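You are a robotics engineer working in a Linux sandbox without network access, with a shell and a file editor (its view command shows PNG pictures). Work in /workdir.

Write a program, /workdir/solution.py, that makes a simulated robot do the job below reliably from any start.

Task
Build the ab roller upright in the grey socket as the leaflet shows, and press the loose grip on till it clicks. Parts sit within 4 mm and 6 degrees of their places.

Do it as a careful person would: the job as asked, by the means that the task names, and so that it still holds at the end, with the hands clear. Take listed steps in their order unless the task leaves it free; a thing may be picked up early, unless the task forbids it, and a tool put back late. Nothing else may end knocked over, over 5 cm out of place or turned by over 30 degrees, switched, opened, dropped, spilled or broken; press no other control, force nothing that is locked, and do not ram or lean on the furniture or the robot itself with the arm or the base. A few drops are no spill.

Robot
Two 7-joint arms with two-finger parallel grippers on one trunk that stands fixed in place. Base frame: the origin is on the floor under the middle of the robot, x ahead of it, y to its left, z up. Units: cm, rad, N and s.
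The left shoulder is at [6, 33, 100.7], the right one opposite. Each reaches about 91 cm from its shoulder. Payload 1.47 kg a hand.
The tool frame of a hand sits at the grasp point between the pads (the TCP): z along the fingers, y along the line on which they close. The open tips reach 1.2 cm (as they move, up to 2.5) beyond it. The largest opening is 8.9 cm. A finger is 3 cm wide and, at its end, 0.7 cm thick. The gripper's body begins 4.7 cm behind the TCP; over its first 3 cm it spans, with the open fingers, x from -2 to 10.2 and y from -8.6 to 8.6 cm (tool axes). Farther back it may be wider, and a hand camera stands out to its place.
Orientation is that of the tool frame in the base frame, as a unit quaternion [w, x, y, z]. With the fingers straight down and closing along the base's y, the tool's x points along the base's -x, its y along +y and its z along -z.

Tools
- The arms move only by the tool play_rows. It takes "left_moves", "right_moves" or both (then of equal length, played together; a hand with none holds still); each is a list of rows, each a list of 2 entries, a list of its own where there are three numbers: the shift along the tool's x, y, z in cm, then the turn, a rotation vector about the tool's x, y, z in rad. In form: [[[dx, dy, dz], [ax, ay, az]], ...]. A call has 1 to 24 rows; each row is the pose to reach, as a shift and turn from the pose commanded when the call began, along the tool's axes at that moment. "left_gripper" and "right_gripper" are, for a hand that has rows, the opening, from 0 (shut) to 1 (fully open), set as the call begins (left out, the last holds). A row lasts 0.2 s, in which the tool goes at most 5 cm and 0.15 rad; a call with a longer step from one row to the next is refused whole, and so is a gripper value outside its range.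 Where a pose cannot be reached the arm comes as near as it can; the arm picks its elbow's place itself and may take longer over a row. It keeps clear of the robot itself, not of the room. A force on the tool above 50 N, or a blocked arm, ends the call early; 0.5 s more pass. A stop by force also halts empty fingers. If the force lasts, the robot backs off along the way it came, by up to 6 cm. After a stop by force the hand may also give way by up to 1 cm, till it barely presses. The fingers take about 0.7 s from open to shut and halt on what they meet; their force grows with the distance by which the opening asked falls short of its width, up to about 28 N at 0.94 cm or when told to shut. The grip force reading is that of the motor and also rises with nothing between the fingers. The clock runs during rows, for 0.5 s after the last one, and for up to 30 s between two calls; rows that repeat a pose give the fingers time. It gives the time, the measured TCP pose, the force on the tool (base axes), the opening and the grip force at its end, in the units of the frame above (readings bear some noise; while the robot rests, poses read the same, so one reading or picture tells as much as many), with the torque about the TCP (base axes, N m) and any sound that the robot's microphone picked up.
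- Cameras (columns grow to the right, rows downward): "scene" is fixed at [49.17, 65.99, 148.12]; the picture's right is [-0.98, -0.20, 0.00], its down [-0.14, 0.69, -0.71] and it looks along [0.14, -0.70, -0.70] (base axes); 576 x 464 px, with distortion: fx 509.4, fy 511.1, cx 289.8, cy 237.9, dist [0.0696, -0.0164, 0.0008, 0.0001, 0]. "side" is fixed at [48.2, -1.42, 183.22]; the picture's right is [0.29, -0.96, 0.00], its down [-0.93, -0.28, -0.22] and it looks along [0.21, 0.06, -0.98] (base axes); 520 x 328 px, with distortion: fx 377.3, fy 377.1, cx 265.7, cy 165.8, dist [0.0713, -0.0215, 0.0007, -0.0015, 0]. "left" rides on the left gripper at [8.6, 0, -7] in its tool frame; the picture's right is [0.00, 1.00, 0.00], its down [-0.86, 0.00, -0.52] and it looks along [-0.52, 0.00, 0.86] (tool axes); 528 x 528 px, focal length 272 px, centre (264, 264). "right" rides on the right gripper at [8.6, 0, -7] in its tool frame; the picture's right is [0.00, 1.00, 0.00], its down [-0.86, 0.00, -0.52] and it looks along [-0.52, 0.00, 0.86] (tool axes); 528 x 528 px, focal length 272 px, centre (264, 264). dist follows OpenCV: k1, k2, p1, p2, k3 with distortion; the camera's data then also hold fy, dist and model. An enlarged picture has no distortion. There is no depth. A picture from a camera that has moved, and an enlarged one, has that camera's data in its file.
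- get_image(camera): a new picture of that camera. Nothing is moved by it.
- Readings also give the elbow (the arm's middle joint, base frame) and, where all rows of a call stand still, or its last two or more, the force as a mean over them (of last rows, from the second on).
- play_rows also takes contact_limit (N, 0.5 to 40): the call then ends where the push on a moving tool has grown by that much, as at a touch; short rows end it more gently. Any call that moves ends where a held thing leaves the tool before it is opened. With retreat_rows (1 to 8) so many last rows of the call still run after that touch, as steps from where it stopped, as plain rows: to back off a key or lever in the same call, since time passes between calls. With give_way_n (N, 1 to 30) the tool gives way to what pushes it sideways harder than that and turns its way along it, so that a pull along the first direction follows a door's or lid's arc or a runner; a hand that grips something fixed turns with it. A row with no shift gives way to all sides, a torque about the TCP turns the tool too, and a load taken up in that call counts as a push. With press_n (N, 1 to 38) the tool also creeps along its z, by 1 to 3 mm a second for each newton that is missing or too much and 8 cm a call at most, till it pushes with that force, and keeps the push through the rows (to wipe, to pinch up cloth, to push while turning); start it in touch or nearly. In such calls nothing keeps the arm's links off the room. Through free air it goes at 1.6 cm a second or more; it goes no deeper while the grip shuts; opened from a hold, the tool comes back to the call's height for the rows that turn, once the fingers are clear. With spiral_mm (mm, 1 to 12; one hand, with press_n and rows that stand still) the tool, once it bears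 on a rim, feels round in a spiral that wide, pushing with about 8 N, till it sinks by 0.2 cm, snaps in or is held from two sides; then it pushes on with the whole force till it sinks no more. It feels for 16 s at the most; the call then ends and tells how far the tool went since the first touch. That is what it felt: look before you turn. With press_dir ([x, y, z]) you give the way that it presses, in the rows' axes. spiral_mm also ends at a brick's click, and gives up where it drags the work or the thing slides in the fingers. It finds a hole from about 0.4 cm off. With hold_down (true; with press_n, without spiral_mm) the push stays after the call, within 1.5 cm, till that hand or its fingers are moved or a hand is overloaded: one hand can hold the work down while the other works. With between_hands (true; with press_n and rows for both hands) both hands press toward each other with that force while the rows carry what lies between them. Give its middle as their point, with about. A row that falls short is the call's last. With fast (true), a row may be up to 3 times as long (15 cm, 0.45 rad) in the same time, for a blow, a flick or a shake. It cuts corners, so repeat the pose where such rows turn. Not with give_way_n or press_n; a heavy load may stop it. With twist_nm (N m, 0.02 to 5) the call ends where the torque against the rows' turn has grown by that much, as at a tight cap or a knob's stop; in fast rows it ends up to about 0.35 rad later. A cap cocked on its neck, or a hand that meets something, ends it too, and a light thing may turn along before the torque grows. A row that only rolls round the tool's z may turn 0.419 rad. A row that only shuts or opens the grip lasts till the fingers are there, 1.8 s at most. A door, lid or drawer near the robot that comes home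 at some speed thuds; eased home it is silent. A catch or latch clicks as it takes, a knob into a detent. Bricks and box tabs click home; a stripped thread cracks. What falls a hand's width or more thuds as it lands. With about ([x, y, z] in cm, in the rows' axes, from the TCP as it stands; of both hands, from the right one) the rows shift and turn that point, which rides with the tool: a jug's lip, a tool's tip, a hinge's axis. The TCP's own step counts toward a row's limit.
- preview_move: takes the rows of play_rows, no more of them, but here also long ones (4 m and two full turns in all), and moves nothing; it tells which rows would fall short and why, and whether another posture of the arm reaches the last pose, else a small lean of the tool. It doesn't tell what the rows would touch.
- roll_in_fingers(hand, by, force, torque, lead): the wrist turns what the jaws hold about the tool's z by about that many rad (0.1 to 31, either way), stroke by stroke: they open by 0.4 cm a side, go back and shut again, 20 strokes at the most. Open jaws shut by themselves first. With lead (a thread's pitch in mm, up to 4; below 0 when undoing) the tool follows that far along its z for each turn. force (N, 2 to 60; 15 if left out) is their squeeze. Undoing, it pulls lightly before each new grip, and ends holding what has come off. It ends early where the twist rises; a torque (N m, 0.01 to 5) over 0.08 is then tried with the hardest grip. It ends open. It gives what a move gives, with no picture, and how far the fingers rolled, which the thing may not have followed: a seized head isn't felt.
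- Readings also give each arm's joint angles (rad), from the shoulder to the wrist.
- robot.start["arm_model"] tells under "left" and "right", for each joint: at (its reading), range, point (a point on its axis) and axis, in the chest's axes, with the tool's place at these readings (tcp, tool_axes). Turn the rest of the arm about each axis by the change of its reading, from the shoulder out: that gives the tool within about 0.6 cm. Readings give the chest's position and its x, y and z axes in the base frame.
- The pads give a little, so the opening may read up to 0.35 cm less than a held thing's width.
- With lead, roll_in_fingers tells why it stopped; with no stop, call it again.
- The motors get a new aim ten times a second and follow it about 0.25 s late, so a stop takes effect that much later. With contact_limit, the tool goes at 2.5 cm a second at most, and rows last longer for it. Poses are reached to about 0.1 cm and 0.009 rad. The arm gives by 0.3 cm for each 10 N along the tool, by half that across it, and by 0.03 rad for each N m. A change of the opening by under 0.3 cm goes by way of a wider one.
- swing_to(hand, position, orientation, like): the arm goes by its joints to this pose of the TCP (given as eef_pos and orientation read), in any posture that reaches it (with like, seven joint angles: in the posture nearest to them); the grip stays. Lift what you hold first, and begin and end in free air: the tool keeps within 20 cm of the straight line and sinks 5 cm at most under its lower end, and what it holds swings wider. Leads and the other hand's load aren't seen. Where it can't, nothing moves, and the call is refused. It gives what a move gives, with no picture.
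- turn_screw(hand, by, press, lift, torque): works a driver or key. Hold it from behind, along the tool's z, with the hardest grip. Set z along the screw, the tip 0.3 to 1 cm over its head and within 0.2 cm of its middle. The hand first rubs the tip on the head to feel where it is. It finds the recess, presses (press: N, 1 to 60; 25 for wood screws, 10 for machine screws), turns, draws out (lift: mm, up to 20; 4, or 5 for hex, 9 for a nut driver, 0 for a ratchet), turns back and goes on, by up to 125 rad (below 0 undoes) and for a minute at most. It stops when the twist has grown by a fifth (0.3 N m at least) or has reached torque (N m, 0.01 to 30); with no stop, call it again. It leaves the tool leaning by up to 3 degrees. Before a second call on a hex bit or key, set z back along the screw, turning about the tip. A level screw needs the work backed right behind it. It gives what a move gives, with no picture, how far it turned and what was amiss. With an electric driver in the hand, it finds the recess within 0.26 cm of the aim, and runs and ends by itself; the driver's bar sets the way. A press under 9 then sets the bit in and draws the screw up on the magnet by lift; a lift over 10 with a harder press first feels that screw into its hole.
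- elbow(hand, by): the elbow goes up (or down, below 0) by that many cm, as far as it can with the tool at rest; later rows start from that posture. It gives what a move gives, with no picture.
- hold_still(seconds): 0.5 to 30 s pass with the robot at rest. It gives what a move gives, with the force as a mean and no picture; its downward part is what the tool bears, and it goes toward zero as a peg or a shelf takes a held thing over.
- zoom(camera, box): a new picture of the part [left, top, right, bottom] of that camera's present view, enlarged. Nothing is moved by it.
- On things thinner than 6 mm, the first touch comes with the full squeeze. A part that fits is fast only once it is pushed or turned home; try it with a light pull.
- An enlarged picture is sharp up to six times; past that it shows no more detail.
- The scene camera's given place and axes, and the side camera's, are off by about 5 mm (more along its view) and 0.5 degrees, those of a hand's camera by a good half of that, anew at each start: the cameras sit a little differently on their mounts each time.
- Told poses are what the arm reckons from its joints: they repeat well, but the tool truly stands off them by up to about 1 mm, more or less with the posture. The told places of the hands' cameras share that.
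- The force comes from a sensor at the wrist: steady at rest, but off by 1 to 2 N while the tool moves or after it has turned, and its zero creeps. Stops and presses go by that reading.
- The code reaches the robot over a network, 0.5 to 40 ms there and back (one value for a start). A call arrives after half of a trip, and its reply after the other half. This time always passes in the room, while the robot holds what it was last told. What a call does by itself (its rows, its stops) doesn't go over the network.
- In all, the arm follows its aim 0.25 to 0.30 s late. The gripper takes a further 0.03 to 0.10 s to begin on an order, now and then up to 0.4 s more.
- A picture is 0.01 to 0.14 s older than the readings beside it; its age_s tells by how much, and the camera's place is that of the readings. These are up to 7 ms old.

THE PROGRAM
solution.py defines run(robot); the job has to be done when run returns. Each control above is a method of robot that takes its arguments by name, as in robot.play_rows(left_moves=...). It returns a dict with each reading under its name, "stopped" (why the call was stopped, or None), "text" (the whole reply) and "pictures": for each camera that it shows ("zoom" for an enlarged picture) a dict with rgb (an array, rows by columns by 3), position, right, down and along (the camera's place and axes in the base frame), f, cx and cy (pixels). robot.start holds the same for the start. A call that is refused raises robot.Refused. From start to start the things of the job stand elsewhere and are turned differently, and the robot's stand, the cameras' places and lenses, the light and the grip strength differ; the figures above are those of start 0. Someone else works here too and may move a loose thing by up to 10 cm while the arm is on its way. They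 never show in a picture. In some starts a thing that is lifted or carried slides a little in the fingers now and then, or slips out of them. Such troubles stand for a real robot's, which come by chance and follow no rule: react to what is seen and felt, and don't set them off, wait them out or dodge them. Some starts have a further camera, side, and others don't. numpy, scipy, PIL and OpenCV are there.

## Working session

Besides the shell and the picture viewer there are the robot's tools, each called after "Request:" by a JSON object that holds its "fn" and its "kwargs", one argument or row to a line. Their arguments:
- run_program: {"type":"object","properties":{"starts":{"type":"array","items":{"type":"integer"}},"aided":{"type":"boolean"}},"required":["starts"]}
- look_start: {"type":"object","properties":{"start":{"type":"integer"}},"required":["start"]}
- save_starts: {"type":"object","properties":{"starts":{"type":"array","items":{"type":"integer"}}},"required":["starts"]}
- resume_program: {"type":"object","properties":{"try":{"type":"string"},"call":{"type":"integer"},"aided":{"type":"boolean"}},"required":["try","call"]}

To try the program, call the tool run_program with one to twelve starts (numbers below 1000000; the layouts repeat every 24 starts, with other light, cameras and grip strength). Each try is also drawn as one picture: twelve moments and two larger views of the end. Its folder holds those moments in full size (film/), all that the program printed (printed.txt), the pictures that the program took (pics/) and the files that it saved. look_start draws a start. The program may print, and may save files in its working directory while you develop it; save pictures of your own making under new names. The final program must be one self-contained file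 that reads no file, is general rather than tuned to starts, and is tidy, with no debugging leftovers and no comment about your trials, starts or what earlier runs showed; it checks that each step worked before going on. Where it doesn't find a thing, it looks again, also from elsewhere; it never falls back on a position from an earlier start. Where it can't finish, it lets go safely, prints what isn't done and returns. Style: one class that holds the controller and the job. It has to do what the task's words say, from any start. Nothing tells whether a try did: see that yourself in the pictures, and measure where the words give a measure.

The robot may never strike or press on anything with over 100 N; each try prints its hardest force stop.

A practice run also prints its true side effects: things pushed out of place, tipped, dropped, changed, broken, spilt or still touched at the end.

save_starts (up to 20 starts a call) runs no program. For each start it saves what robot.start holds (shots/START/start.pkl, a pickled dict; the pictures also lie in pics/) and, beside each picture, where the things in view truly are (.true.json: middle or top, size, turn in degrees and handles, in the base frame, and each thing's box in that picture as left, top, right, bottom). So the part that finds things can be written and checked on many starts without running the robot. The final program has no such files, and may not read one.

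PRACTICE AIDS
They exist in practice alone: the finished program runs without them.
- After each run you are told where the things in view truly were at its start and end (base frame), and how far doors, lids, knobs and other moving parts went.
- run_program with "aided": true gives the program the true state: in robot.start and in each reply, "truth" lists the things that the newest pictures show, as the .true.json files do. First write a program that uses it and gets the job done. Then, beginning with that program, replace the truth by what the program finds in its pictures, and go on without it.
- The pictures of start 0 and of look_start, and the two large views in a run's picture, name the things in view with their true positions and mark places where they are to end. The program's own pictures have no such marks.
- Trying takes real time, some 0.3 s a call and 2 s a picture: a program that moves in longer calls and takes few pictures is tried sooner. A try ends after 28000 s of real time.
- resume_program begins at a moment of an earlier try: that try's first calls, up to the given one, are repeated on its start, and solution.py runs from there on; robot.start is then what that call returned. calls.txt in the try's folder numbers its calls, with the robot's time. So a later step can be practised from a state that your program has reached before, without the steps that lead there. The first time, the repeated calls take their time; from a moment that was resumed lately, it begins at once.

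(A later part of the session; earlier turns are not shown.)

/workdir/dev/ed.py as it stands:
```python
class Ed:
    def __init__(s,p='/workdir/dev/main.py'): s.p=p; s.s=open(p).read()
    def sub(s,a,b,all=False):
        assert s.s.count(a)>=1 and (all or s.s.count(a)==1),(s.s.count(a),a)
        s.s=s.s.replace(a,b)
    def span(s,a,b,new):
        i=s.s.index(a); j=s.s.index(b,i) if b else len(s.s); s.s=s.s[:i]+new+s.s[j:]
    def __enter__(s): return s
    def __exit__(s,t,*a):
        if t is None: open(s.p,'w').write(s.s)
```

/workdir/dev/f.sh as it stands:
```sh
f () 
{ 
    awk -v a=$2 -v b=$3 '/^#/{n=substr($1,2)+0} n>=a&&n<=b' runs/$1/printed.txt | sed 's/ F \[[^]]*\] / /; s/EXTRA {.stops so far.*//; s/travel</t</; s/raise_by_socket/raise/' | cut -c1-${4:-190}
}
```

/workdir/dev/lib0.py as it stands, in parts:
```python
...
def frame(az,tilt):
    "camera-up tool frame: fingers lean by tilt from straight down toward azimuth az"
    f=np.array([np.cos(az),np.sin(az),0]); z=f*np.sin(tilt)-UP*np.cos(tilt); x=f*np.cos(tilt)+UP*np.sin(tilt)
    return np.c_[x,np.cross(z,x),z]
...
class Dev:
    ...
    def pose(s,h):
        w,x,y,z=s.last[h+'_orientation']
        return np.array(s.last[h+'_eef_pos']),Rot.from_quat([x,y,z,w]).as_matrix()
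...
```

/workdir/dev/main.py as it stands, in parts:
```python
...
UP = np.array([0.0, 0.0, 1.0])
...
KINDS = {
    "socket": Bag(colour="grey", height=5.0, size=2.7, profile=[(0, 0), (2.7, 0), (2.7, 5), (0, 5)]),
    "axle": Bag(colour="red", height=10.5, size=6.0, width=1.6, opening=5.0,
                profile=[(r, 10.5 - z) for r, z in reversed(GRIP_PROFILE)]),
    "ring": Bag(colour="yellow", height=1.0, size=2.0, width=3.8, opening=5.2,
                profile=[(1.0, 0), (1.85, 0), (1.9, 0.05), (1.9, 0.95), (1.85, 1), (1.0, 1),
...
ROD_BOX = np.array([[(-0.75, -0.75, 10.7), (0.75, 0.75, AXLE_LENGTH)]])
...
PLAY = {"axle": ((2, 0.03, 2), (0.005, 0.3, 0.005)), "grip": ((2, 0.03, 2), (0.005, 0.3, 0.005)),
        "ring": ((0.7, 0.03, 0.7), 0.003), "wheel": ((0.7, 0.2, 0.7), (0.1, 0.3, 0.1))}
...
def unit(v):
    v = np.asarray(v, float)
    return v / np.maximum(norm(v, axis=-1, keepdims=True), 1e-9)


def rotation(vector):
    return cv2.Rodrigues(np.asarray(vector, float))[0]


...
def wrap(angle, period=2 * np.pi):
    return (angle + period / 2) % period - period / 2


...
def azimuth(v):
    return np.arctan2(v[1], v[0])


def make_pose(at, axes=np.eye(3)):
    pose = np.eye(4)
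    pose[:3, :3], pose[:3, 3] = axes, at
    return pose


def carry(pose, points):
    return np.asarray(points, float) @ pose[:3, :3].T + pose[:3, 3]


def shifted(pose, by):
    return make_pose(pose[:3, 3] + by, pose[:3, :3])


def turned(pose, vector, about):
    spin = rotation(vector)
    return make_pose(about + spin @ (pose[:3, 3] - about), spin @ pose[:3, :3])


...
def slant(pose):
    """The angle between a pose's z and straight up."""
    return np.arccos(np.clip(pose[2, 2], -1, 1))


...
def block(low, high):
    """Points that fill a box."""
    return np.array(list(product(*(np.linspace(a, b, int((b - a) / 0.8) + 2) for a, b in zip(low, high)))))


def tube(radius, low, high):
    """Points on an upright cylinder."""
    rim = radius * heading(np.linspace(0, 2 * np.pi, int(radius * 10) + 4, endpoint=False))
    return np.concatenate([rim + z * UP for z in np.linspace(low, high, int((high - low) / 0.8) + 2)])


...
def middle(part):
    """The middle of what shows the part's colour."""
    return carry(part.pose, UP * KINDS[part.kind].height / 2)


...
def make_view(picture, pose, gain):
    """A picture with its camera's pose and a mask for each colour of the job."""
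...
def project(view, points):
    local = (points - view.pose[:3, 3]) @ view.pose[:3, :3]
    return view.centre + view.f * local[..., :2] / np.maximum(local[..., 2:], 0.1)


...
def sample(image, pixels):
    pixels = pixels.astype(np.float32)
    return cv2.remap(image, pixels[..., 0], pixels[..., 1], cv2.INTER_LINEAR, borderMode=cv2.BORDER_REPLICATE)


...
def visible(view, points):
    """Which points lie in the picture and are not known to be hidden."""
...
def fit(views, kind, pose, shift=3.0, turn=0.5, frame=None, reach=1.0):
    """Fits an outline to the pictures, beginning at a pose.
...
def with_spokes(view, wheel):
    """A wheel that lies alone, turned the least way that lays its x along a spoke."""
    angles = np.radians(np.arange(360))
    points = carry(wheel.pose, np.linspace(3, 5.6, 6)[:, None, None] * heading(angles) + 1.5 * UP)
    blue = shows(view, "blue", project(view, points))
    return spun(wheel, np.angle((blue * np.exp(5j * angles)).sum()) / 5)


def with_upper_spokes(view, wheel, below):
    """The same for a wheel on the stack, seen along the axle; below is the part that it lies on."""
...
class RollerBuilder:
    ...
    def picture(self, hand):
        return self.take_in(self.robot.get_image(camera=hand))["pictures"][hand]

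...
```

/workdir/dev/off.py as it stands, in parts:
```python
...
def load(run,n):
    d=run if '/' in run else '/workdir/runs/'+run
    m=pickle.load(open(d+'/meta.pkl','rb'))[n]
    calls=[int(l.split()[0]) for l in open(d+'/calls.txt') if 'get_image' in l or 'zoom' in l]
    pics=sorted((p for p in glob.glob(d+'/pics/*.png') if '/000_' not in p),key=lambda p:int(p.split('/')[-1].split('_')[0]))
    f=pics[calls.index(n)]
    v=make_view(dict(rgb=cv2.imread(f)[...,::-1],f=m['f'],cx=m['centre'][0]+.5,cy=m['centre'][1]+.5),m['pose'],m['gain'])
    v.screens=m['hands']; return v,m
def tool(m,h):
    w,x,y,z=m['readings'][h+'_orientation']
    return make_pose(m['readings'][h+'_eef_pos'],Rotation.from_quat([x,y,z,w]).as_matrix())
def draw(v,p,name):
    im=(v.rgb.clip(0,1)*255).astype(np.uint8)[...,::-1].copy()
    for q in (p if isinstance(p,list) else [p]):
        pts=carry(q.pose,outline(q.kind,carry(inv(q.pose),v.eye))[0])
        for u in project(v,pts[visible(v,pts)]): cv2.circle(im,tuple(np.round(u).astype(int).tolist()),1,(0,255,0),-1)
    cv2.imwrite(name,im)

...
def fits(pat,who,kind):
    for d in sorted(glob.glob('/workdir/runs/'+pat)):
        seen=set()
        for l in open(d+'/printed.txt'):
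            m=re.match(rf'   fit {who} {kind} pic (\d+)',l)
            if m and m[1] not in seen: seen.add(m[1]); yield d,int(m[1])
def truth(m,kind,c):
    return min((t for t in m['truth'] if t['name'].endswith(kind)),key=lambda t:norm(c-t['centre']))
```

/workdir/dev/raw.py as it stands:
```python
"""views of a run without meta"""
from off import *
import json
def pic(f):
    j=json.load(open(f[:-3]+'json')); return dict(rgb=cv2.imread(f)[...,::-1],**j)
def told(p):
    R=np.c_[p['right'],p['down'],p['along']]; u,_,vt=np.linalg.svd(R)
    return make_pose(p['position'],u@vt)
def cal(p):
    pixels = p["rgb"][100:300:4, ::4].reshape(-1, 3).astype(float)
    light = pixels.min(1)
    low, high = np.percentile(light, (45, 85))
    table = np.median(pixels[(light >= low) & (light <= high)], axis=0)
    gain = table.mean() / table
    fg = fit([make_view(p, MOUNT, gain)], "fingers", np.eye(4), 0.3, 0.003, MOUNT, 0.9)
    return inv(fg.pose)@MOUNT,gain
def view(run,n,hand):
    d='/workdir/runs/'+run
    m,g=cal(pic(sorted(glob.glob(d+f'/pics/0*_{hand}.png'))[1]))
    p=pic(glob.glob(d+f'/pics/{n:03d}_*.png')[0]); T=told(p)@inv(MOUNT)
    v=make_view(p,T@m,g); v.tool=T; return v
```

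View /tmp/m.png

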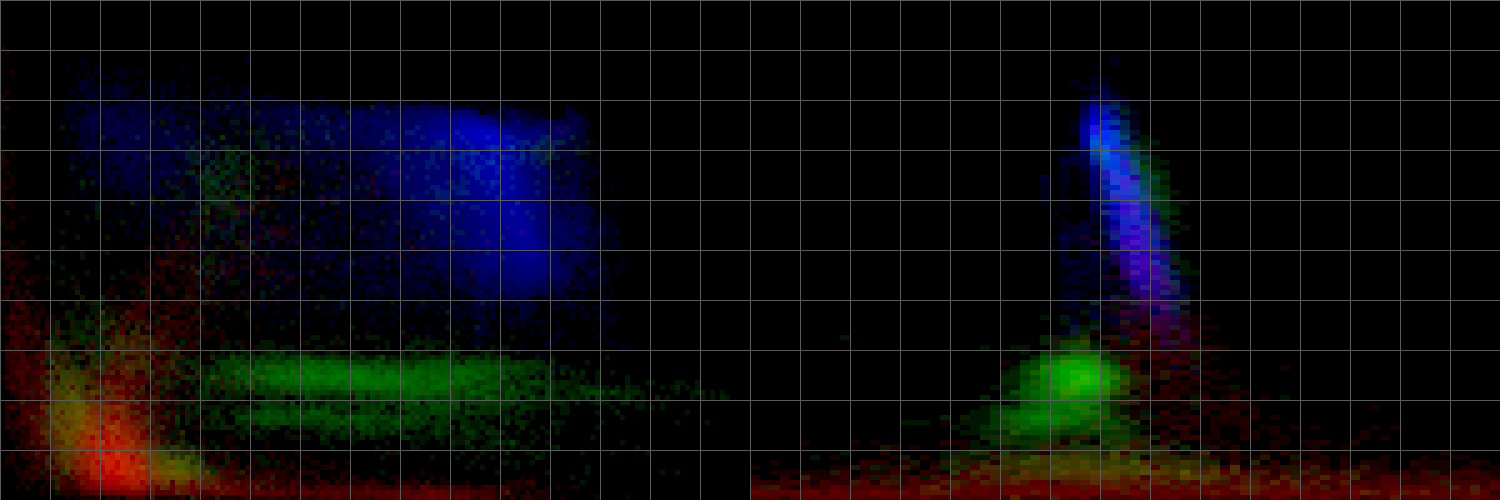

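```bash
cd /workdir; export PYTHONPATH=dev:$PYTHONPATH; cat > /tmp/a.py <<'E'
from off import *
M=pickle.load(open('runs/036_start1203/meta.pkl','rb'))
for n,m in M.items():
    if n>790: print(n,m['hand'],[(t['centre'],t['tilt']) for t in m['truth'] if t['name']=='roller axle'])
E
python -B /tmp/a.py; . dev/f.sh; f 036_start1203 828 892 400 | grep -v 'fit fit_disc' | sed "s/EXTRA {'hardest press of base, trunk or arm so far': '41 N', 'stops so far': 1}//" | cut -c1-170 | grep -v 'aim_camera\|go_home'
```

```text
795 right [([71.0, -6.0, 88.5], 0)]
802 right [([71.0, -6.0, 88.5], 0)]
809 right [([71.0, -6.0, 88.5], 0)]
816 right [([71.0, -6.0, 88.5], 0)]
823 right [([71.0, -6.0, 88.5], 0)]
856 right [([58.0, -11.9, 78.3], 108)]
858 right [([58.0, -11.9, 78.3], 108)]
860 right [([58.0, -11.9, 78.3], 108)]
866 left [([58.0, -11.9, 78.3], 108)]
867 right [([58.0, -11.9, 78.3], 108)]
873 left [([58.0, -11.9, 78.3], 108)]
876 left [([58.0, -11.9, 78.3], 108)]
879 left [([58.0, -11.9, 78.3], 108)]
889 left [([58.0, -11.9, 78.3], 108)]
892 left [([58.0, -11.9, 78.3], 108)]
894 left [([58.0, -11.9, 78.3], 108)]
#828 1161.3 thread r [70.25, -6.76, 106.23] J [0.5, 0.3, -0.1, 2.0, -0.1, -0.2, 0.1] w 3.68 27.6 IN [-1.4 -0.3  2.1] tilt 15  
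Trouble: the ring does not go in.
===== ring 1
#829 1162.4 draw_off<put_down<free_hand r [70.23, -6.74, 107.07] J [0.4, 0.3, -0.1, 2.0, -0.1, -0.1, 0.1] w 3.68 27.5 IN [-1.3 -0.4  2. ] tilt 15  
#830 1165.0 swing<t<put_down r [70.24, -6.81, 114.0] J [0.4, 0.2, 0.0, 1.9, -0.1, 0.0, 0.1] w 3.68 28.0 IN [-1.3 -0.3  2.1] tilt 15  
#831 1166.7 swing<t<put_down r [70.25, -6.76, 121.03] J [0.3, 0.1, 0.0, 1.7, -0.1, 0.2, 0.1] w 3.68 27.5 IN [-1.4 -0.3  2.1] tilt 15  
#832 1168.4 swing<t<put_down r [70.19, -11.59, 116.01] J [0.2, 0.1, 0.1, 1.8, 0.6, 0.2, -0.7] w 3.68 27.7 IN [-1.3 -0.3  2.1] tilt 13  
#833 1169.8 swing<t<put_down r [70.15, -16.36, 110.94] J [0.1, 0.1, 0.1, 1.9, 0.9, 0.4, -1.2] w 3.68 27.3 IN [-1.3 -0.3  2.2] tilt 11  
#834 1170.9 swing<t<put_down r [70.09, -21.2, 105.97] J [-0.0, 0.2, 0.1, 1.9, 1.1, 0.5, -1.5] w 3.68 27.5 IN [-1.3 -0.2  2.2] tilt 8  
#835 1171.8 swing<t<put_down r [70.04, -25.93, 100.96] J [-0.1, 0.3, 0.1, 1.8, 1.1, 0.7, -1.7] w 3.68 27.2 IN [-1.3 -0.1  2.2] tilt 6  
#836 1172.7 swing<t<put_down r [70.07, -30.64, 95.99] J [-0.2, 0.4, 0.1, 1.8, 1.0, 0.8, -1.9] w 3.68 27.5 IN [-1.3 -0.2  2.2] tilt 4  
#837 1173.7 swing<t<put_down r [69.98, -35.73, 90.88] J [-0.4, 0.5, 0.1, 1.6, 0.9, 1.0, -2.0] w 3.68 27.5 IN [-1.2 -0.1  2.3] tilt 2  
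#838 1174.7 swing<t<put_down r [69.9, -40.38, 85.95] J [-0.4, 0.7, 0.1, 1.5, 0.8, 1.1, -2.1] w 3.68 27.9 IN [-1.3 -0.1  2.2] tilt 4  
#839 1175.6 swing<t<put_down r [69.86, -45.24, 80.93] J [-0.5, 0.9, 0.1, 1.2, 0.6, 1.2, -2.1] w 3.68 28.3 IN [-1.2 -0.1  2.2] tilt 6  
#840 1180.4 put_down<free_hand r [69.82, -45.33, 77.15] J [-0.5, 1.0, 0.1, 1.2, 0.6, 1.2, -2.2] w 3.68 27.4 IN [-1.2 -0.1  2.2] tilt 6 STOP in row 21 (right hand): touch;
#841 1181.9 set_fingers<let_go<put_down r [69.82, -45.33, 77.15] J [-0.5, 1.0, 0.1, 1.2, 0.6, 1.2, -2.2] w 5.2 0.1 IN [-1.3 -0.2  2.4] tilt 0  
#842 1183.8 let_go<put_down<free_hand r [69.85, -45.36, 83.12] J [-0.5, 0.9, 0.1, 1.2, 0.6, 1.2, -2.1] w 5.2 0.1   
   fit find_built_in ring pic 856 [71.09 -6.18 86.47] z [-0.   0.  57.3] yaw -90 sup 0.00 err [ 1.19 38.62 11.97] tilt 0 yaw 157.0
   fit find_built_in ring pic 858 [71.09 -6.18 86.47] z [-0.   0.  57.3] yaw -90 sup 0.00 err [ 1.19 38.62 11.97] tilt 0 yaw 157.0
   fit find_built_in ring pic 860 [71.09 -6.18 86.47] z [-0.   0.  57.3] yaw -90 sup 0.00 err [ 1.19 38.62 11.97] tilt 0 yaw 157.0
   survey ring [61.17 45.09 74.5 ] 1.00; ring [ 69.91 -44.7   74.5 ] 1.00; grip [ 54.7  -42.5   79.11] 1.00; wheel [72.96 20.75 75.5 ] 0.98; wheel [ 73.85 -26.48  75.5 ] 
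   measured ring [61.26 45.14 74.5 ] z [-0.   0.  57.3] yaw 0 sup 1.00 err [-0.04  0.04 -0.  ] tilt 0 yaw 57.0
   plan left cost 0.0 lean 1.03 out [0. 0. 1.] at [61.3 45.1 74.5]
#877 1223.6 set_fingers<t<take l [52.48, 43.2, 81.11] J [-0.2, 0.3, -0.0, 2.7, -0.0, -0.6, 0.0] w 5.2 0.0   
#878 1225.0 t<take l [60.25, 44.95, 78.85] J [-0.2, 0.7, -0.0, 2.4, -0.0, -1.0, 0.0] w 5.2 0.0   
   fit take ring pic 879 [61.26 45.15 74.5 ] z [-0.   0.  57.3] yaw 0 sup 1.00 err [-0.04  0.05 -0.  ] tilt 0 yaw 57.0
#880 1226.8 take l [60.4, 44.96, 76.63] J [-0.2, 0.8, -0.0, 2.4, -0.0, -1.1, 0.0] w 5.2 0.1   
#881 1228.3 set_fingers<take l [60.4, 44.96, 76.63] J [-0.2, 0.8, -0.0, 2.4, -0.0, -1.1, 0.0] w 3.68 27.7   
#882 1230.0 take l [60.28, 44.94, 81.62] J [-0.2, 0.6, -0.0, 2.5, -0.0, -1.0, 0.0] w 3.68 27.7 IN [-1.3  0.   1.9] tilt 0  
#883 1232.0 t<raise<bring l [66.44, 44.92, 84.65] J [-0.2, 0.6, -0.0, 2.3, -0.0, -0.8, 0.0] w 3.68 27.5 IN [-1.4  0.   1.9] tilt 1  
#884 1236.9 t<raise<bring l [68.65, 5.75, 84.59] J [0.3, 0.7, 0.2, 2.0, 0.1, -0.6, -0.2] w 3.68 27.7 IN [-1.4 -0.   1.9] tilt 0  
#885 1238.6 swing<t<raise l [68.71, 5.91, 90.32] J [0.4, 0.6, 0.0, 2.1, -0.0, -0.5, -0.0] w 3.68 27.1 IN [-1.3  0.   1.9] tilt 0  
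#886 1239.6 swing<t<raise l [68.71, 6.12, 96.11] J [0.4, 0.4, 0.0, 2.1, -0.0, -0.4, -0.0] w 3.68 28.0 IN [-1.3  0.1  1.9] tilt 0  
#887 1240.5 swing<t<raise l [68.79, 6.3, 101.91] J [0.3, 0.3, 0.1, 2.1, -0.0, -0.2, 0.0] w 3.68 27.9 IN [-1.3  0.   1.9] tilt 0  
#888 1241.4 swing<t<raise l [68.77, 6.44, 107.77] J [0.3, 0.2, 0.1, 2.0, -0.0, -0.1, 0.0] w 3.68 27.8 IN [-1.4 -0.   1.9] tilt 0  
   fit see_held ring pic 889 [ 69.6    6.08 105.61] z [ 0.24  0.18 57.3 ] yaw -36 sup 1.00 err [-0.   -0.02  0.01] tilt 0 yaw 21.0
#890 1242.4 swing<t<bring l [69.62, 0.51, 107.75] J [0.4, 0.3, 0.1, 1.9, -0.1, -0.1, 0.1] w 3.68 27.9 IN [-1.4  0.   1.9] tilt 0  
#891 1244.1 swing<t<bring l [70.37, -5.22, 107.75] J [0.4, 0.4, 0.1, 1.7, -0.1, -0.0, 0.0] w 3.68 27.5 IN [-1.4  0.   1.9] tilt 0  
   fit see_held ring pic 892 [ 71.15  -5.7  105.6 ] z [-0.15  0.07 57.3 ] yaw -44 sup 1.00 err [ 0.05  0.   -0.  ] tilt 0 yaw 13.0
```

```bash
cd /workdir; export PYTHONPATH=dev:$PYTHONPATH
cat > /tmp/e.py <<'E'
from ed import Ed
with Ed() as e:
    e.sub('''    out: the base's axes, at the part's middle). The result's support is the share of the outline
    that was found, in the picture that agrees least.
''','''    out: the base's axes, at the part's middle). Two views may disagree a little sideways, since the
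    arm's errors change with its posture. The result's support is the share of the outline that was
    found, in the picture that agrees least.
''')
    e.sub('Fits an outline to the pictures,','Fits an outline to one or two pictures,')
    e.sub('''    prior = np.zeros((6, 6))
    prior[:3, :3], prior[3:, 3:] =''','''    prior = np.eye(7) / 0.2 ** 2
    prior[:3, :3], prior[3:6, 3:6] =''')
    e.sub('''    pivot, total = frame[:3, 3], np.zeros(6)
''','''    pivot, total = frame[:3, 3], np.zeros(7)
    sideways = np.outer((-0.5, 0.5), unit(np.cross(views[0].eye - pivot, views[-1].eye - pivot)))
''')
    e.sub('points, normals = carry(pose, points), normals @ pose[:3, :3].T','points, normals = carry(pose, points) + total[6] * sideways[i], normals @ pose[:3, :3].T')
    e.sub('np.cross(points - pivot, normals), offset,','np.cross(points - pivot, normals), normals @ sideways[i], offset,')
    e.sub('rows[:, :6], rows[:, 6:].T','rows[:, :7], rows[:, 7:].T')
    e.sub('search / 3), np.zeros(6)','search / 3), np.zeros(7)')
    e.sub('turned(pose, change[3:], pivot)','turned(pose, change[3:6], pivot)')
E
python -B /tmp/e.py
cat > /tmp/a.py <<'E'
from off import *
runs,S=pickle.load(open('/tmp/col.pkl','rb'))
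def worst(k,rule):
    a=S[k]; ok=rule(*a[:,:3].T); key=a[:,3]*1000+a[:,4]; u,i,c=np.unique(key,return_inverse=True,return_counts=True)
    f=np.bincount(i,ok)/c; f,u=f[c>=20],u[c>=20]
    print(k,'mean',ok.mean().round(4),'pics <.9,.8,.6:',[int((f<t).sum()) for t in(.9,.8,.6)],'of',len(f),[(runs[int(x//1000)][5:],int(x%1000),round(y,2)) for x,y in zip(u[np.argsort(f)[:4]],np.sort(f)[:4].tolist())])
for a,b in ((.27,.05),(.28,.04),(.26,.06),(.3,.04)):
    new=lambda h,s,v:(h>212)&(h<245)&((s-a)*v>b)
    worst('wheel',new); print(a,b,new(*S['tyre'][:,:3].T).mean(),new(*S['floor'][:,:3].T).mean())
# wood and red samples
import os
W,R=[],[]
for d in runs:
    try: M=pickle.load(open(d+'/meta.pkl','rb'))
    except Exception: continue
    for n in list(M)[:12:2]:
        try: v,m=load(d,n)
        except Exception: continue
        hsv=cv2.cvtColor(v.rgb,cv2.COLOR_RGB2HSV); hsv[...,2]/=np.percentile(hsv[::4,::4,2],85)
        P=block((65.5,-12.5,75.5),(76.5,0.5,75.51)); P=P[visible(v,P)]
        if len(P): W.append(sample(hsv,project(v,P)[None])[0])
        for t in m['truth']:
            if 'grip' in t['name'] and t['tilt']<2:
                P=np.array(t['centre'])+tube(1.1,-5,5); P=P[visible(v,P)]
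                if len(P): R.append(sample(hsv,project(v,P)[None])[0])
S['wood'],S['red']=np.concatenate(W),np.concatenate(R)
pickle.dump((runs,S),open('/tmp/col.pkl','wb'))
im=np.zeros((500,1500,3),np.float32)
for k,ch in (('ring',1),('wood',0),('red',2)):
    b=S[k]
    im[:,:750,ch]=np.log1p(cv2.resize(np.histogram2d(1-b[:,1],b[:,2],(100,150),((0,1),(0,1.5)))[0],(750,500),interpolation=0))
    b=b[b[:,2]>.3]
    im[:,750:,ch]=np.log1p(cv2.resize(np.histogram2d(1-b[:,1],(b[:,0]+180)%360-180,(100,150),((0,1),(-15,60)))[0],(750,500),interpolation=0))
im=(im/7*255).clip(0,255).astype(np.uint8); im[::50]=90; im[:,::50]=90
cv2.imwrite('/tmp/m.png',im)
E
python -B /tmp/a.py
```

```text
wheel mean 0.9996 pics <.9,.8,.6: [1, 1, 0] of 1198 [('036_start1200', 157, 0.7), ('020_start53', 107, 0.9), ('020_start50', 175, 0.93), ('036_start1200', 149, 0.96)]
0.27 0.05 0.005515505562115468 0.05576711517305577
wheel mean 0.9997 pics <.9,.8,.6: [1, 1, 0] of 1198 [('036_start1200', 157, 0.7), ('020_start50', 175, 0.93), ('020_start53', 107, 0.94), ('036_start1200', 149, 0.94)]
0.28 0.04 0.0061214343421788575 0.05635948210205636
wheel mean 0.9995 pics <.9,.8,.6: [1, 1, 0] of 1198 [('036_start1200', 157, 0.7), ('020_start53', 107, 0.9), ('033_start99', 191, 0.93), ('033_start102', 157, 0.93)]
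0.26 0.06 0.005111553042073208 0.055174748244055175
wheel mean 0.9992 pics <.9,.8,.6: [3, 1, 0] of 1198 [('036_start1200', 157, 0.7), ('020_start53', 107, 0.84), ('036_start1200', 149, 0.9), ('020_start53', 109, 0.9)]
0.3 0.04 0.005453359020570505 0.05534399593805534Traceback (most recent call last):
  File "/tmp/a.py", line 26, in <module>
    S['wood'],S['red']=np.concatenate(W),np.concatenate(R)
                                         ~~~~~~~~~~~~~~^^^
ValueError: need at least one array to concatenate
```

View /tmp/m.png

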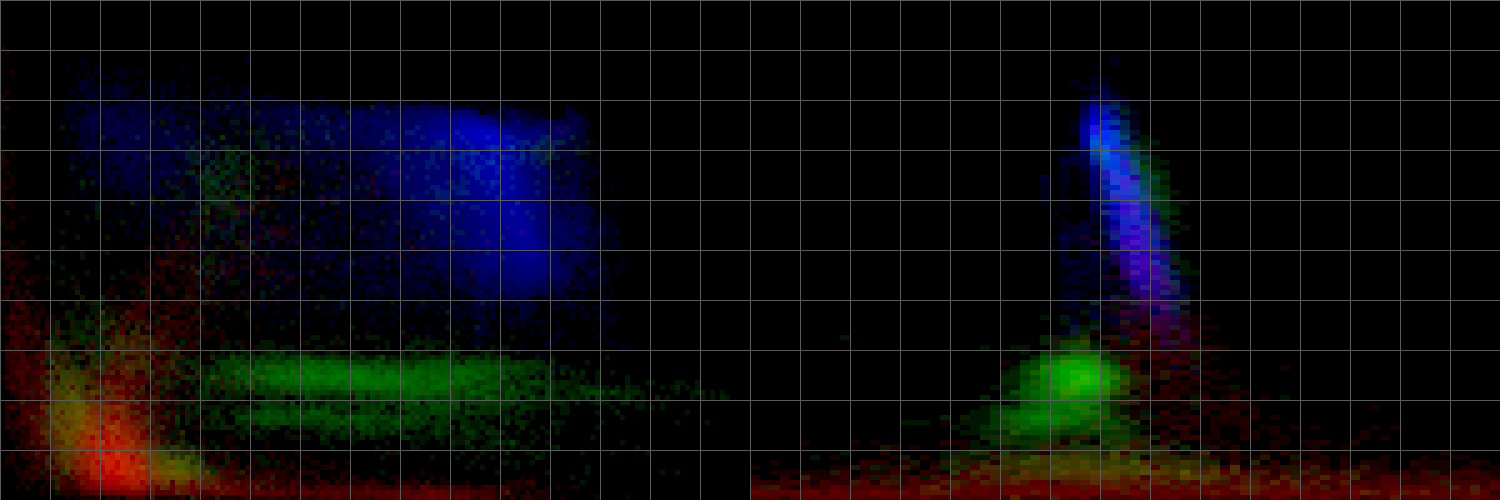

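```bash
cd /workdir; export PYTHONPATH=dev:$PYTHONPATH; sed -i "s/if 'grip' in t\['name'\] and t\['tilt'\]<2:/if 'grip' in t['name'] and abs(t['centre'][2]-79.2)<.2:/; s/^for a,b in .*/for a,b in ():/" /tmp/a.py; cat >> /tmp/a.py <<'E'
a=S['wheel']; print(a[(a[:,3]==runs.index('runs/036_start1200'))&(a[:,4]==157)][:,:3].T)
E
python -B /tmp/a.py
```

```text
Traceback (most recent call last):
  File "/tmp/a.py", line 26, in <module>
    S['wood'],S['red']=np.concatenate(W),np.concatenate(R)
                                         ~~~~~~~~~~~~~~^^^
ValueError: need at least one array to concatenate
```

View /tmp/m.png

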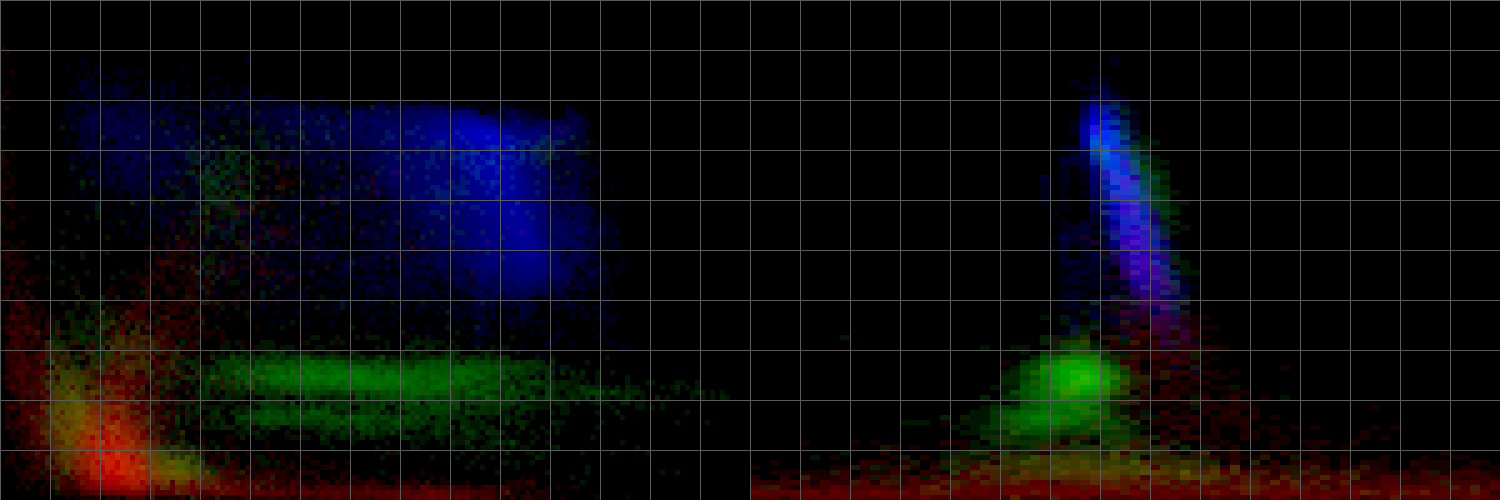

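```bash
cd /workdir; export PYTHONPATH=dev:$PYTHONPATH; rm /tmp/m.png; sed -i "s/list(M)\[:12:2\]/list(M)[:8]+list(M)[-9:-4]/; s/if len(P): W.append/if len(P) and n<45: W.append/" /tmp/a.py; python -B /tmp/a.py
```

```text
[[226.85 226.99 225.79 227.59 227.88 229.14 229.46 227.25 227.91 228.93 226.97 225.33 221.89 221.13 222.36 221.32 220.26 219.76 219.4  219.   219.24 219.68 219.81 220.03 223.15 226.06 225.37]
 [  0.43   0.39   0.36   0.3    0.27   0.25   0.26   0.26   0.27   0.29   0.3    0.35   0.75   0.75   0.67   0.74   0.83   0.79   0.77   0.79   0.79   0.78   0.75   0.74   0.59   0.48   0.46]
 [  0.96   0.98   1.     1.04   1.08   1.11   1.13   1.14   1.11   1.09   1.08   1.04   0.26   0.24   0.2    0.22   0.23   0.45   0.65   0.71   0.8    0.81   0.85   0.84   0.88   0.92   0.95]]
```

View /tmp/m.png

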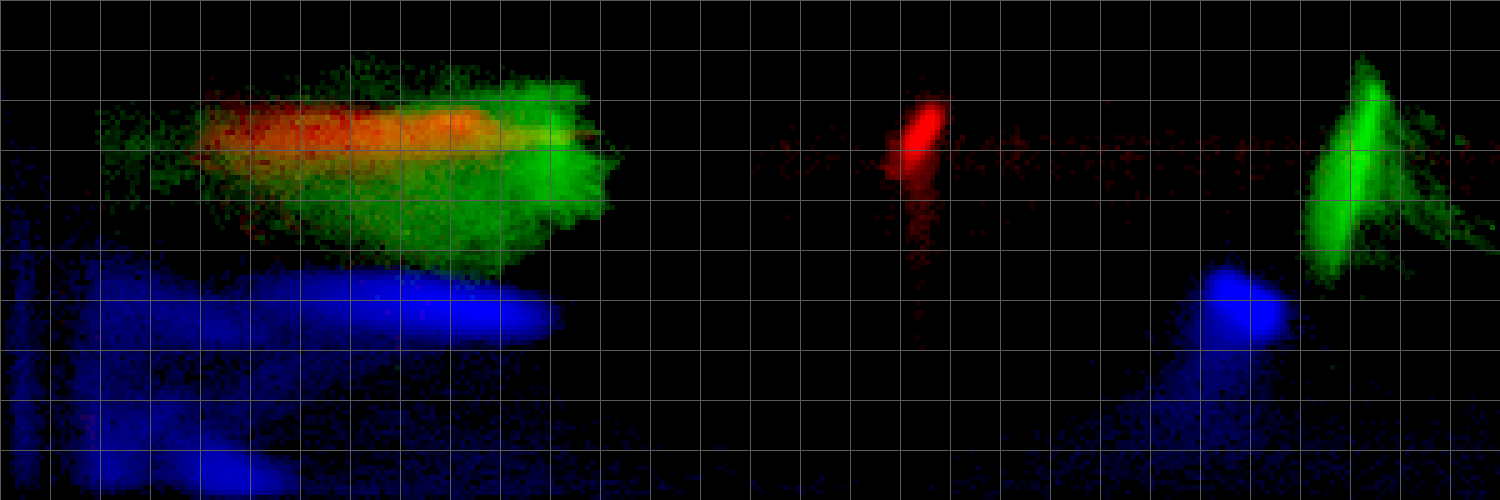

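```bash
cd /workdir; export PYTHONPATH=dev:$PYTHONPATH; cat > dev/replay.py <<'E'
"""replays recorded disc fits with mask variants"""
from off import *
import os, collections
from multiprocessing import Pool
cv2.setNumThreads(1)
V={'wheel':{'old':lambda h,s,v:(h>205)&(h<250)&(s>.4)&(v>.22),
            'a':lambda h,s,v:(h>212)&(h<245)&((s-.27)*v>.05),
            'b':lambda h,s,v:(h>212)&(h<245)&((s-np.interp(h,(221,226),(.27,.15)))*v>.07),
            'c':lambda h,s,v:(h>212)&(h<245)&((s-np.interp(h,(221,226),(.27,.12)))*v>.1)},
   'ring':{'old':lambda h,s,v:(h>39)&(h<66)&(s>.52)&(v>.2),
           'a':lambda h,s,v:(h>39)&(h<66)&((s-.35)*v>.07),
           'b':lambda h,s,v:(h>39.5)&(h<66)&((s-.32)*v>.1)}}
def job(d):
    out=[]; seen=set()
    for l in open(d+'/printed.txt'):
        g=re.match(r'   fit (see_held|take|find_built_in|fit_disc) (ring|wheel) pic (\d+) \[(.*?)\]',l)
        if not g or (g[1],g[3]) in seen: continue
        seen.add((g[1],g[3])); who,kind,n=g[1],g[2],int(g[3])
        v,m=load(d,n); views=[v]
        try: t=truth(m,kind,np.array(g[4].split(),float))
        except ValueError: continue
        if t['tilt']>3 or norm(np.array(g[4].split(),float)-t['centre'])>1: continue
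        if who=='fit_disc':
            M=pickle.load(open(d+'/meta.pkl','rb')); views=[load(d,max(k for k in M if k<n))[0],v]
        H=[]
        for u in views:
            h,s,val=cv2.split(cv2.cvtColor(u.rgb,cv2.COLOR_RGB2HSV)); H.append((h,s,val/np.percentile(val,85)))
        P=make_pose(np.array(t['centre'])-UP*KINDS[kind].height/2+(.1,-.1,0),rotation(UP*np.radians(t['yaw'])))
        for name,rule in V[kind].items():
            for u,h in zip(views,H): u.masks[KINDS[kind].colour]=rule(*h)
            if who=='see_held':
                T=tool(m,m['hand']); q=fit(views,kind,T@m['held'].pose,*PLAY[kind],T@make_pose((0,0,1.2)),reach=1.2)
            elif who=='take':
                q=fit(views,kind,P,(1,1,.001),(1e-4,1e-4,.03),reach=.8); q=with_spokes(v,q) if kind=='wheel' and P[2,3]<76 else q
            elif who=='fit_disc': q=fit(views,kind,P,(3,3,.001),1e-4,reach=KINDS[kind].size/4)
            else:
                S=shifted(m['sockets'][m['hand']],UP*sum(KINDS[p.kind].height for p in m['stack']))
                q=fit(views,kind,S,(.02,.02,2),.02,reach=1.2); q=with_upper_spokes(v,q,m['stack'][-1]) if kind=='wheel' else q
            e=middle(q)-t['centre']
            out.append(((who,kind,name),(q.support,norm(e[:2]),abs(e[2]),np.degrees(slant(q.pose)),abs(wrap(np.degrees(azimuth(q.pose[:3,0]))-t['yaw'],72)) if kind=='wheel' else 0),(d[5:],n)))
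    return out
if __name__=='__main__':
    runs=[d for p in ('020','025','030','032','033','036') for d in sorted(glob.glob(f'runs/{p}*'))]
    R=collections.defaultdict(list)
    for o in Pool(2).map(job,runs,1):
        for k,x,w in o: R[k].append((x,w))
    for k in sorted(R):
        a=np.array([x for x,w in R[k]])
        print(*k,len(a),'sup',np.percentile(a[:,0],(0,2,10,50)),'xy,z,tilt,yaw mean',a[:,1:].mean(0).round(3).tolist(),'max',a[:,1:].max(0),R[k][a[:,0].argmin()][1])
E
time OMP_NUM_THREADS=1 python -B dev/replay.py
```

```text
find_built_in ring a 89 sup [0.54 0.67 0.74 0.85] xy,z,tilt,yaw mean [0.076, 0.066, 0.218, 0.0] max [0.25 0.22 0.72 0.  ] ('032_start88', 278)
find_built_in ring b 89 sup [0.54 0.61 0.71 0.83] xy,z,tilt,yaw mean [0.076, 0.066, 0.232, 0.0] max [0.25 0.22 0.73 0.  ] ('032_start88', 278)
find_built_in ring old 89 sup [0.56 0.62 0.72 0.83] xy,z,tilt,yaw mean [0.076, 0.066, 0.219, 0.0] max [0.25 0.22 0.73 0.  ] ('032_start88', 278)
find_built_in wheel a 101 sup [0.98 0.98 1.   1.  ] xy,z,tilt,yaw mean [0.082, 0.067, 0.888, 0.266] max [0.2  0.22 2.43 0.95] ('020_start51', 191)
find_built_in wheel b 101 sup [0.98 0.98 1.   1.  ] xy,z,tilt,yaw mean [0.082, 0.066, 0.906, 0.271] max [0.2  0.22 2.41 0.95] ('020_start51', 191)
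find_built_in wheel c 101 sup [0.92 0.98 0.99 1.  ] xy,z,tilt,yaw mean [0.082, 0.069, 0.892, 0.268] max [0.21 0.22 2.43 0.95] ('033_start100', 169)
find_built_in wheel old 101 sup [0.84 0.91 0.95 0.99] xy,z,tilt,yaw mean [0.082, 0.067, 0.914, 0.286] max [0.2  0.23 2.69 1.13] ('033_start100', 169)
fit_disc ring a 141 sup [0.72 0.98 1.   1.  ] xy,z,tilt,yaw mean [0.1, 0.0, 0.0, 0.0] max [0.38 0.   0.   0.  ] ('025_start75', 256)
fit_disc ring b 141 sup [0.72 0.98 1.   1.  ] xy,z,tilt,yaw mean [0.101, 0.0, 0.0, 0.0] max [0.38 0.   0.   0.  ] ('025_start75', 256)
fit_disc ring old 141 sup [0.72 0.98 1.   1.  ] xy,z,tilt,yaw mean [0.101, 0.0, 0.0, 0.0] max [0.38 0.   0.   0.  ] ('025_start75', 256)
fit_disc wheel a 114 sup [0.67 0.75 0.98 0.99] xy,z,tilt,yaw mean [0.088, 0.0, 0.0, 0.0] max [0.24 0.   0.   0.  ] ('030_start78', 148)
fit_disc wheel b 114 sup [0.67 0.73 0.98 0.99] xy,z,tilt,yaw mean [0.088, 0.0, 0.0, 0.0] max [0.24 0.   0.   0.  ] ('030_start78', 148)
fit_disc wheel c 114 sup [0.69 0.75 0.98 0.99] xy,z,tilt,yaw mean [0.088, 0.0, 0.0, 0.0] max [0.24 0.   0.   0.  ] ('030_start76', 193)
fit_disc wheel old 114 sup [0.67 0.75 0.97 0.99] xy,z,tilt,yaw mean [0.089, 0.0, 0.0, 0.0] max [0.23 0.   0.   0.  ] ('030_start78', 148)
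see_held ring a 273 sup [0.93 0.97 1.   1.  ] xy,z,tilt,yaw mean [0.083, 0.066, 0.189, 0.0] max [0.44 0.32 0.65 0.  ] ('036_start1200', 265)
see_held ring b 273 sup [0.83 0.96 1.   1.  ] xy,z,tilt,yaw mean [0.083, 0.066, 0.189, 0.0] max [0.44 0.32 0.65 0.  ] ('036_start1200', 120)
see_held ring old 273 sup [0.91 0.98 1.   1.  ] xy,z,tilt,yaw mean [0.083, 0.069, 0.189, 0.0] max [0.44 0.33 0.65 0.  ] ('032_start83', 233)
see_held wheel a 268 sup [0.63 0.93 0.95 0.96] xy,z,tilt,yaw mean [0.071, 0.061, 0.545, 0.534] max [ 0.23  0.3  12.88  3.61] ('036_start1200', 157)
see_held wheel b 268 sup [0.87 0.9  0.93 0.95] xy,z,tilt,yaw mean [0.07, 0.06, 0.547, 0.531] max [0.23 0.3  3.31 3.61] ('033_start97', 277)
see_held wheel c 268 sup [0.86 0.87 0.9  0.95] xy,z,tilt,yaw mean [0.071, 0.062, 0.59, 0.531] max [0.23 0.29 3.3  3.61] ('033_start99', 155)
see_held wheel old 268 sup [0.65 0.81 0.87 0.94] xy,z,tilt,yaw mean [0.071, 0.064, 0.61, 0.53] max [ 0.23  0.3  14.11  3.6 ] ('020_start53', 107)
take ring a 123 sup [0.95 0.99 1.   1.  ] xy,z,tilt,yaw mean [0.078, 0.0, 0.0, 0.0] max [0.37 0.   0.   0.  ] ('036_start1203', 245)
take ring b 123 sup [0.81 0.87 1.   1.  ] xy,z,tilt,yaw mean [0.078, 0.0, 0.0, 0.0] max [0.37 0.   0.   0.  ] ('036_start1203', 642)
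take ring old 123 sup [0.97 0.99 1.   1.  ] xy,z,tilt,yaw mean [0.078, 0.0, 0.0, 0.0] max [0.37 0.   0.   0.  ] ('036_start1203', 728)
take wheel a 109 sup [0.58 0.66 0.96 0.99] xy,z,tilt,yaw mean [0.081, 0.0, 0.0, 0.519] max [0.25 0.   0.   1.63] ('020_start50', 151)
take wheel b 109 sup [0.57 0.65 0.96 0.98] xy,z,tilt,yaw mean [0.081, 0.0, 0.0, 0.566] max [0.25 0.   0.   1.76] ('020_start50', 151)
take wheel c 109 sup [0.54 0.7  0.93 0.99] xy,z,tilt,yaw mean [0.081, 0.0, 0.0, 0.513] max [0.25 0.   0.   1.59] ('020_start50', 151)
take wheel old 109 sup [0.58 0.64 0.87 0.98] xy,z,tilt,yaw mean [0.081, 0.0, 0.0, 0.525] max [0.25 0.   0.   1.96] ('020_start50', 151)
real	1m41.007s
user	3m9.689s
sys	0m3.482s
```

```bash
cd /workdir; export PYTHONPATH=dev:$PYTHONPATH; cat > /tmp/e.py <<'E'
from ed import Ed
with Ed() as e:
    e.span('''    """A picture with its camera's pose and a mask for each colour of the job."""''','''    return Bag(rgb=rgb, masks=masks''','''    """A picture with its camera's pose and a mask for each colour of the job.

    A sheen pales a part's colour, and turns a wheel's blue toward violet, away from the floor's.
    """
    rgb = cv2.GaussianBlur(picture["rgb"] * np.float32(gain / 255), (0, 0), 0.7)
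    hue, saturation, value = cv2.split(cv2.cvtColor(rgb, cv2.COLOR_RGB2HSV))
    value = value / np.percentile(value, 85)
    red = ((hue < 15) | (hue > 340)) & (saturation > 0.42) & (value > 0.18)
    blue = (hue > 212) & (hue < 245) & ((saturation - np.interp(hue, (221, 226), (0.27, 0.15))) * value > 0.07)
    yellow = (hue > 39) & (hue < 66) & ((saturation - 0.35) * value > 0.07)
    wood = (hue > 20) & (hue < 48) & (saturation > 0.27) & (value > 0.2) & ~yellow
    masks = dict(red=red, blue=blue, yellow=yellow, wood=wood, grey=(value < 0.6) & ~wood, black=value < 0.4)
''')
E
cat dev/ed.py; python -B /tmp/e.py; sed -n '/^def make_view/,/^def project/p' dev/main.py
cat > /tmp/b.py <<'E'
from off import *
import raw
R=[]
for p in ('020','025','030','032','033','036'):
  for kind in ('ring','axle','grip','wheel'):
    for d,n in fits(p+'*','find_built_in',kind):
        v,m=load(d,n)
        S=shifted(m['sockets'][m['hand']],UP*sum(KINDS[p.kind].height for p in m['stack'])); c=carry(S,UP*(26.1 if kind=='axle' else KINDS[kind].height)/2)
        try: t=truth(m,kind,c)
        except ValueError: continue
        if norm(c-t['centre'])>.6: continue
        F=make_pose(middle(Bag(kind=kind,pose=S)),rotation(UP*azimuth(v.eye-c)))
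        qs=[fit([v],kind,S,s,.02,F,1.2) for s in ((.02,.02,2),(.02,.2,2),(.05,.2,2),(.2,.2,2))]
        R.append((kind,[q.support for q in qs],[abs(q.pose[2,3]-S[2,3]) for q in qs],[np.degrees(slant(q.pose)) for q in qs],d,n))
        if kind=='ring' and qs[1].support<.72: draw(v,qs[1],f'/tmp/q_{d[-5:]}{n}.png')
for kind in ('ring','axle','grip','wheel'):
    a=np.array([r[1:4] for r in R if r[0]==kind]); print(kind,len(a),'sup min',a[:,0].min(0),'med',np.median(a[:,0],0),'z max',a[:,1].max(0),'mean',a[:,1].mean(0),'slant',a[:,2].max(0))
for kind,z,ns in (('ring',17.5,(776,779,784,788,790,795)),('wheel',14.5,(432,805,807,809,811,813,815))):
    for n in ns:
        v=raw.view('035_start1203',n,'right'); S=make_pose((71.09,-6.17,75.5+z)); v.screens=[(inv(make_pose((71.09,-6.17,75.5))),ROD_BOX)]
        F=make_pose(S[:3,3],rotation(UP*azimuth(v.eye-S[:3,3])))
        qs=[fit([v],kind,S,s,.02,F,1.2) for s in ((.02,.02,2),(.02,.2,2),(.05,.2,2),(.2,.2,2))]
        print(kind,n,np.array([q.support for q in qs]),np.array([q.pose[2,3]-S[2,3] for q in qs]),np.degrees([slant(q.pose) for q in qs]),(qs[3].pose-S)[:2,3])
E
python -B /tmp/b.py; ls /tmp/q_*
```

```text
class Ed:
    def __init__(s,p='/workdir/dev/main.py'): s.p=p; s.s=open(p).read()
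    def sub(s,a,b,all=False):
        assert s.s.count(a)>=1 and (all or s.s.count(a)==1),(s.s.count(a),a)
        s.s=s.s.replace(a,b)
    def span(s,a,b,new):
        i=s.s.index(a); j=s.s.index(b,i) if b else len(s.s); s.s=s.s[:i]+new+s.s[j:]
    def __enter__(s): return s
    def __exit__(s,t,*a):
        if t is None: open(s.p,'w').write(s.s)
def make_view(picture, pose, gain):
    """A picture with its camera's pose and a mask for each colour of the job.

    A sheen pales a part's colour, and turns a wheel's blue toward violet, away from the floor's.
    """
    rgb = cv2.GaussianBlur(picture["rgb"] * np.float32(gain / 255), (0, 0), 0.7)
    hue, saturation, value = cv2.split(cv2.cvtColor(rgb, cv2.COLOR_RGB2HSV))
    value = value / np.percentile(value, 85)
    red = ((hue < 15) | (hue > 340)) & (saturation > 0.42) & (value > 0.18)
    blue = (hue > 212) & (hue < 245) & ((saturation - np.interp(hue, (221, 226), (0.27, 0.15))) * value > 0.07)
    yellow = (hue > 39) & (hue < 66) & ((saturation - 0.35) * value > 0.07)
    wood = (hue > 20) & (hue < 48) & (saturation > 0.27) & (value > 0.2) & ~yellow
    masks = dict(red=red, blue=blue, yellow=yellow, wood=wood, grey=(value < 0.6) & ~wood, black=value < 0.4)
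    return Bag(rgb=rgb, masks=masks, pose=pose, eye=pose[:3, 3], f=picture["f"],
               centre=np.array([picture["cx"], picture["cy"]]) - 0.5, screens=[])


def project(view, points):
ring 91 sup min [0.54 0.67 0.69 0.71] med [0.85 0.85 0.86 0.87] z max [0.13 0.13 0.12 0.1 ] mean [0.04 0.04 0.04 0.04] slant [0.72 0.75 0.73 0.52]
axle 48 sup min [0.67 0.96 0.96 0.96] med [0.97 0.97 0.97 0.97] z max [0.15 0.15 0.15 0.18] mean [0.05 0.05 0.05 0.05] slant [1.67 0.74 0.72 0.53]
grip 43 sup min [0.95 0.95 0.95 0.95] med [0.99 0.99 0.99 0.99] z max [0.23 0.22 0.21 0.19] mean [0.12 0.12 0.11 0.08] slant [0.75 0.75 0.68 0.52]
wheel 96 sup min [0.98 0.98 0.98 0.98] med [1. 1. 1. 1.] z max [0.16 0.16 0.16 0.16] mean [0.03 0.03 0.03 0.03] slant [2.41 1.85 0.96 0.77]
ring 776 [0.26 0.67 0.69 0.7 ] [0.27 0.09 0.08 0.06] [0.24 0.01 0.02 0.08] [ 0.12 -0.21]
ring 779 [0.24 0.63 0.63 0.63] [0.12 0.08 0.08 0.08] [0.22 0.17 0.16 0.16] [ 0.2  -0.17]
ring 784 [0.74 0.72 0.74 0.75] [0.08 0.06 0.06 0.01] [0.31 0.21 0.18 0.09] [ 0.04 -0.11]
ring 788 [0.22 0.34 1.   1.  ] [0.01 0.87 0.16 0.12] [0.23 0.38 1.27 0.15] [-0.11  0.29]
ring 790 [0.28 1.   1.   1.  ] [-1.06  0.14  0.13  0.13] [0.24 0.91 0.32 0.13] [-0.07  0.27]
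ring 795 [0.68 1.   1.   1.  ] [0.02 0.13 0.12 0.04] [0.51 0.06 0.06 0.06] [-0.02  0.15]
wheel 432 [0.95 0.95 0.95 0.95] [-0.01 -0.01 -0.02 -0.02] [2.84 0.69 0.1  0.14] [0.01 0.19]
wheel 805 [0.38 0.88 0.88 0.88] [-0.53  0.02  0.01  0.01] [1.1  3.05 0.83 0.1 ] [-0.1   0.24]
wheel 807 [0.31 0.31 0.88 0.88] [-1.01 -0.94  0.02 -0.  ] [0.72 0.82 2.12 0.16] [-0.12  0.3 ]
wheel 809 [0.28 0.9  0.88 0.88] [-1.34  0.03 -0.02 -0.03] [0.71 4.47 1.55 0.21] [-0.16  0.33]
wheel 811 [0.45 0.89 0.88 0.88] [-0.29 -0.    0.   -0.  ] [1.21 2.42 0.67 0.05] [-0.08  0.22]
wheel 813 [0.37 0.89 0.88 0.88] [-0.57  0.01  0.    0.01] [1.04 3.82 1.07 0.1 ] [-0.1   0.24]
wheel 815 [0.34 0.34 0.88 0.88] [-0.85 -0.78 -0.   -0.02] [1.09 1.2  1.99 0.15] [-0.12  0.29]
/tmp/q_art77237.png
/tmp/q_art86252.png
/tmp/q_rt102246.png
```

```bash
cd /workdir; export PYTHONPATH=dev:$PYTHONPATH; cat > /tmp/b.py <<'E'
from raw import *
# plan view of both table ends from the calibration pictures
tiles=[]
for d in sorted(glob.glob('runs/03[23]_*')):
    row=[]
    for hand,ys in (('left',np.arange(85,45,-.4)),('right',np.arange(-55,-75,-.4))):
        p=pic(sorted(glob.glob(d+f'/pics/0*_{hand}.png'))[1 if hand=='right' else 4]); v=make_view(p,told(p),np.ones(3))
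        X,Y=np.meshgrid(np.arange(105,40,-.4),ys,indexing='ij'); px=project(v,np.stack([X,Y,X*0+74],-1)).astype(np.float32)
        im=cv2.remap(p['rgb'],px[...,0],px[...,1],1); im[::6,np.abs(np.abs(ys)-66)<.21]=(255,0,0); row.append(im)
    tiles.append(np.pad(np.hstack(row),((2,2),(4,4),(0,0))))
cv2.imwrite('/tmp/m.png',np.vstack([np.hstack(tiles[i:i+8]) for i in (0,8,16)])[...,::-1])
E
python -B /tmp/b.py
```

```text
(no output)
```

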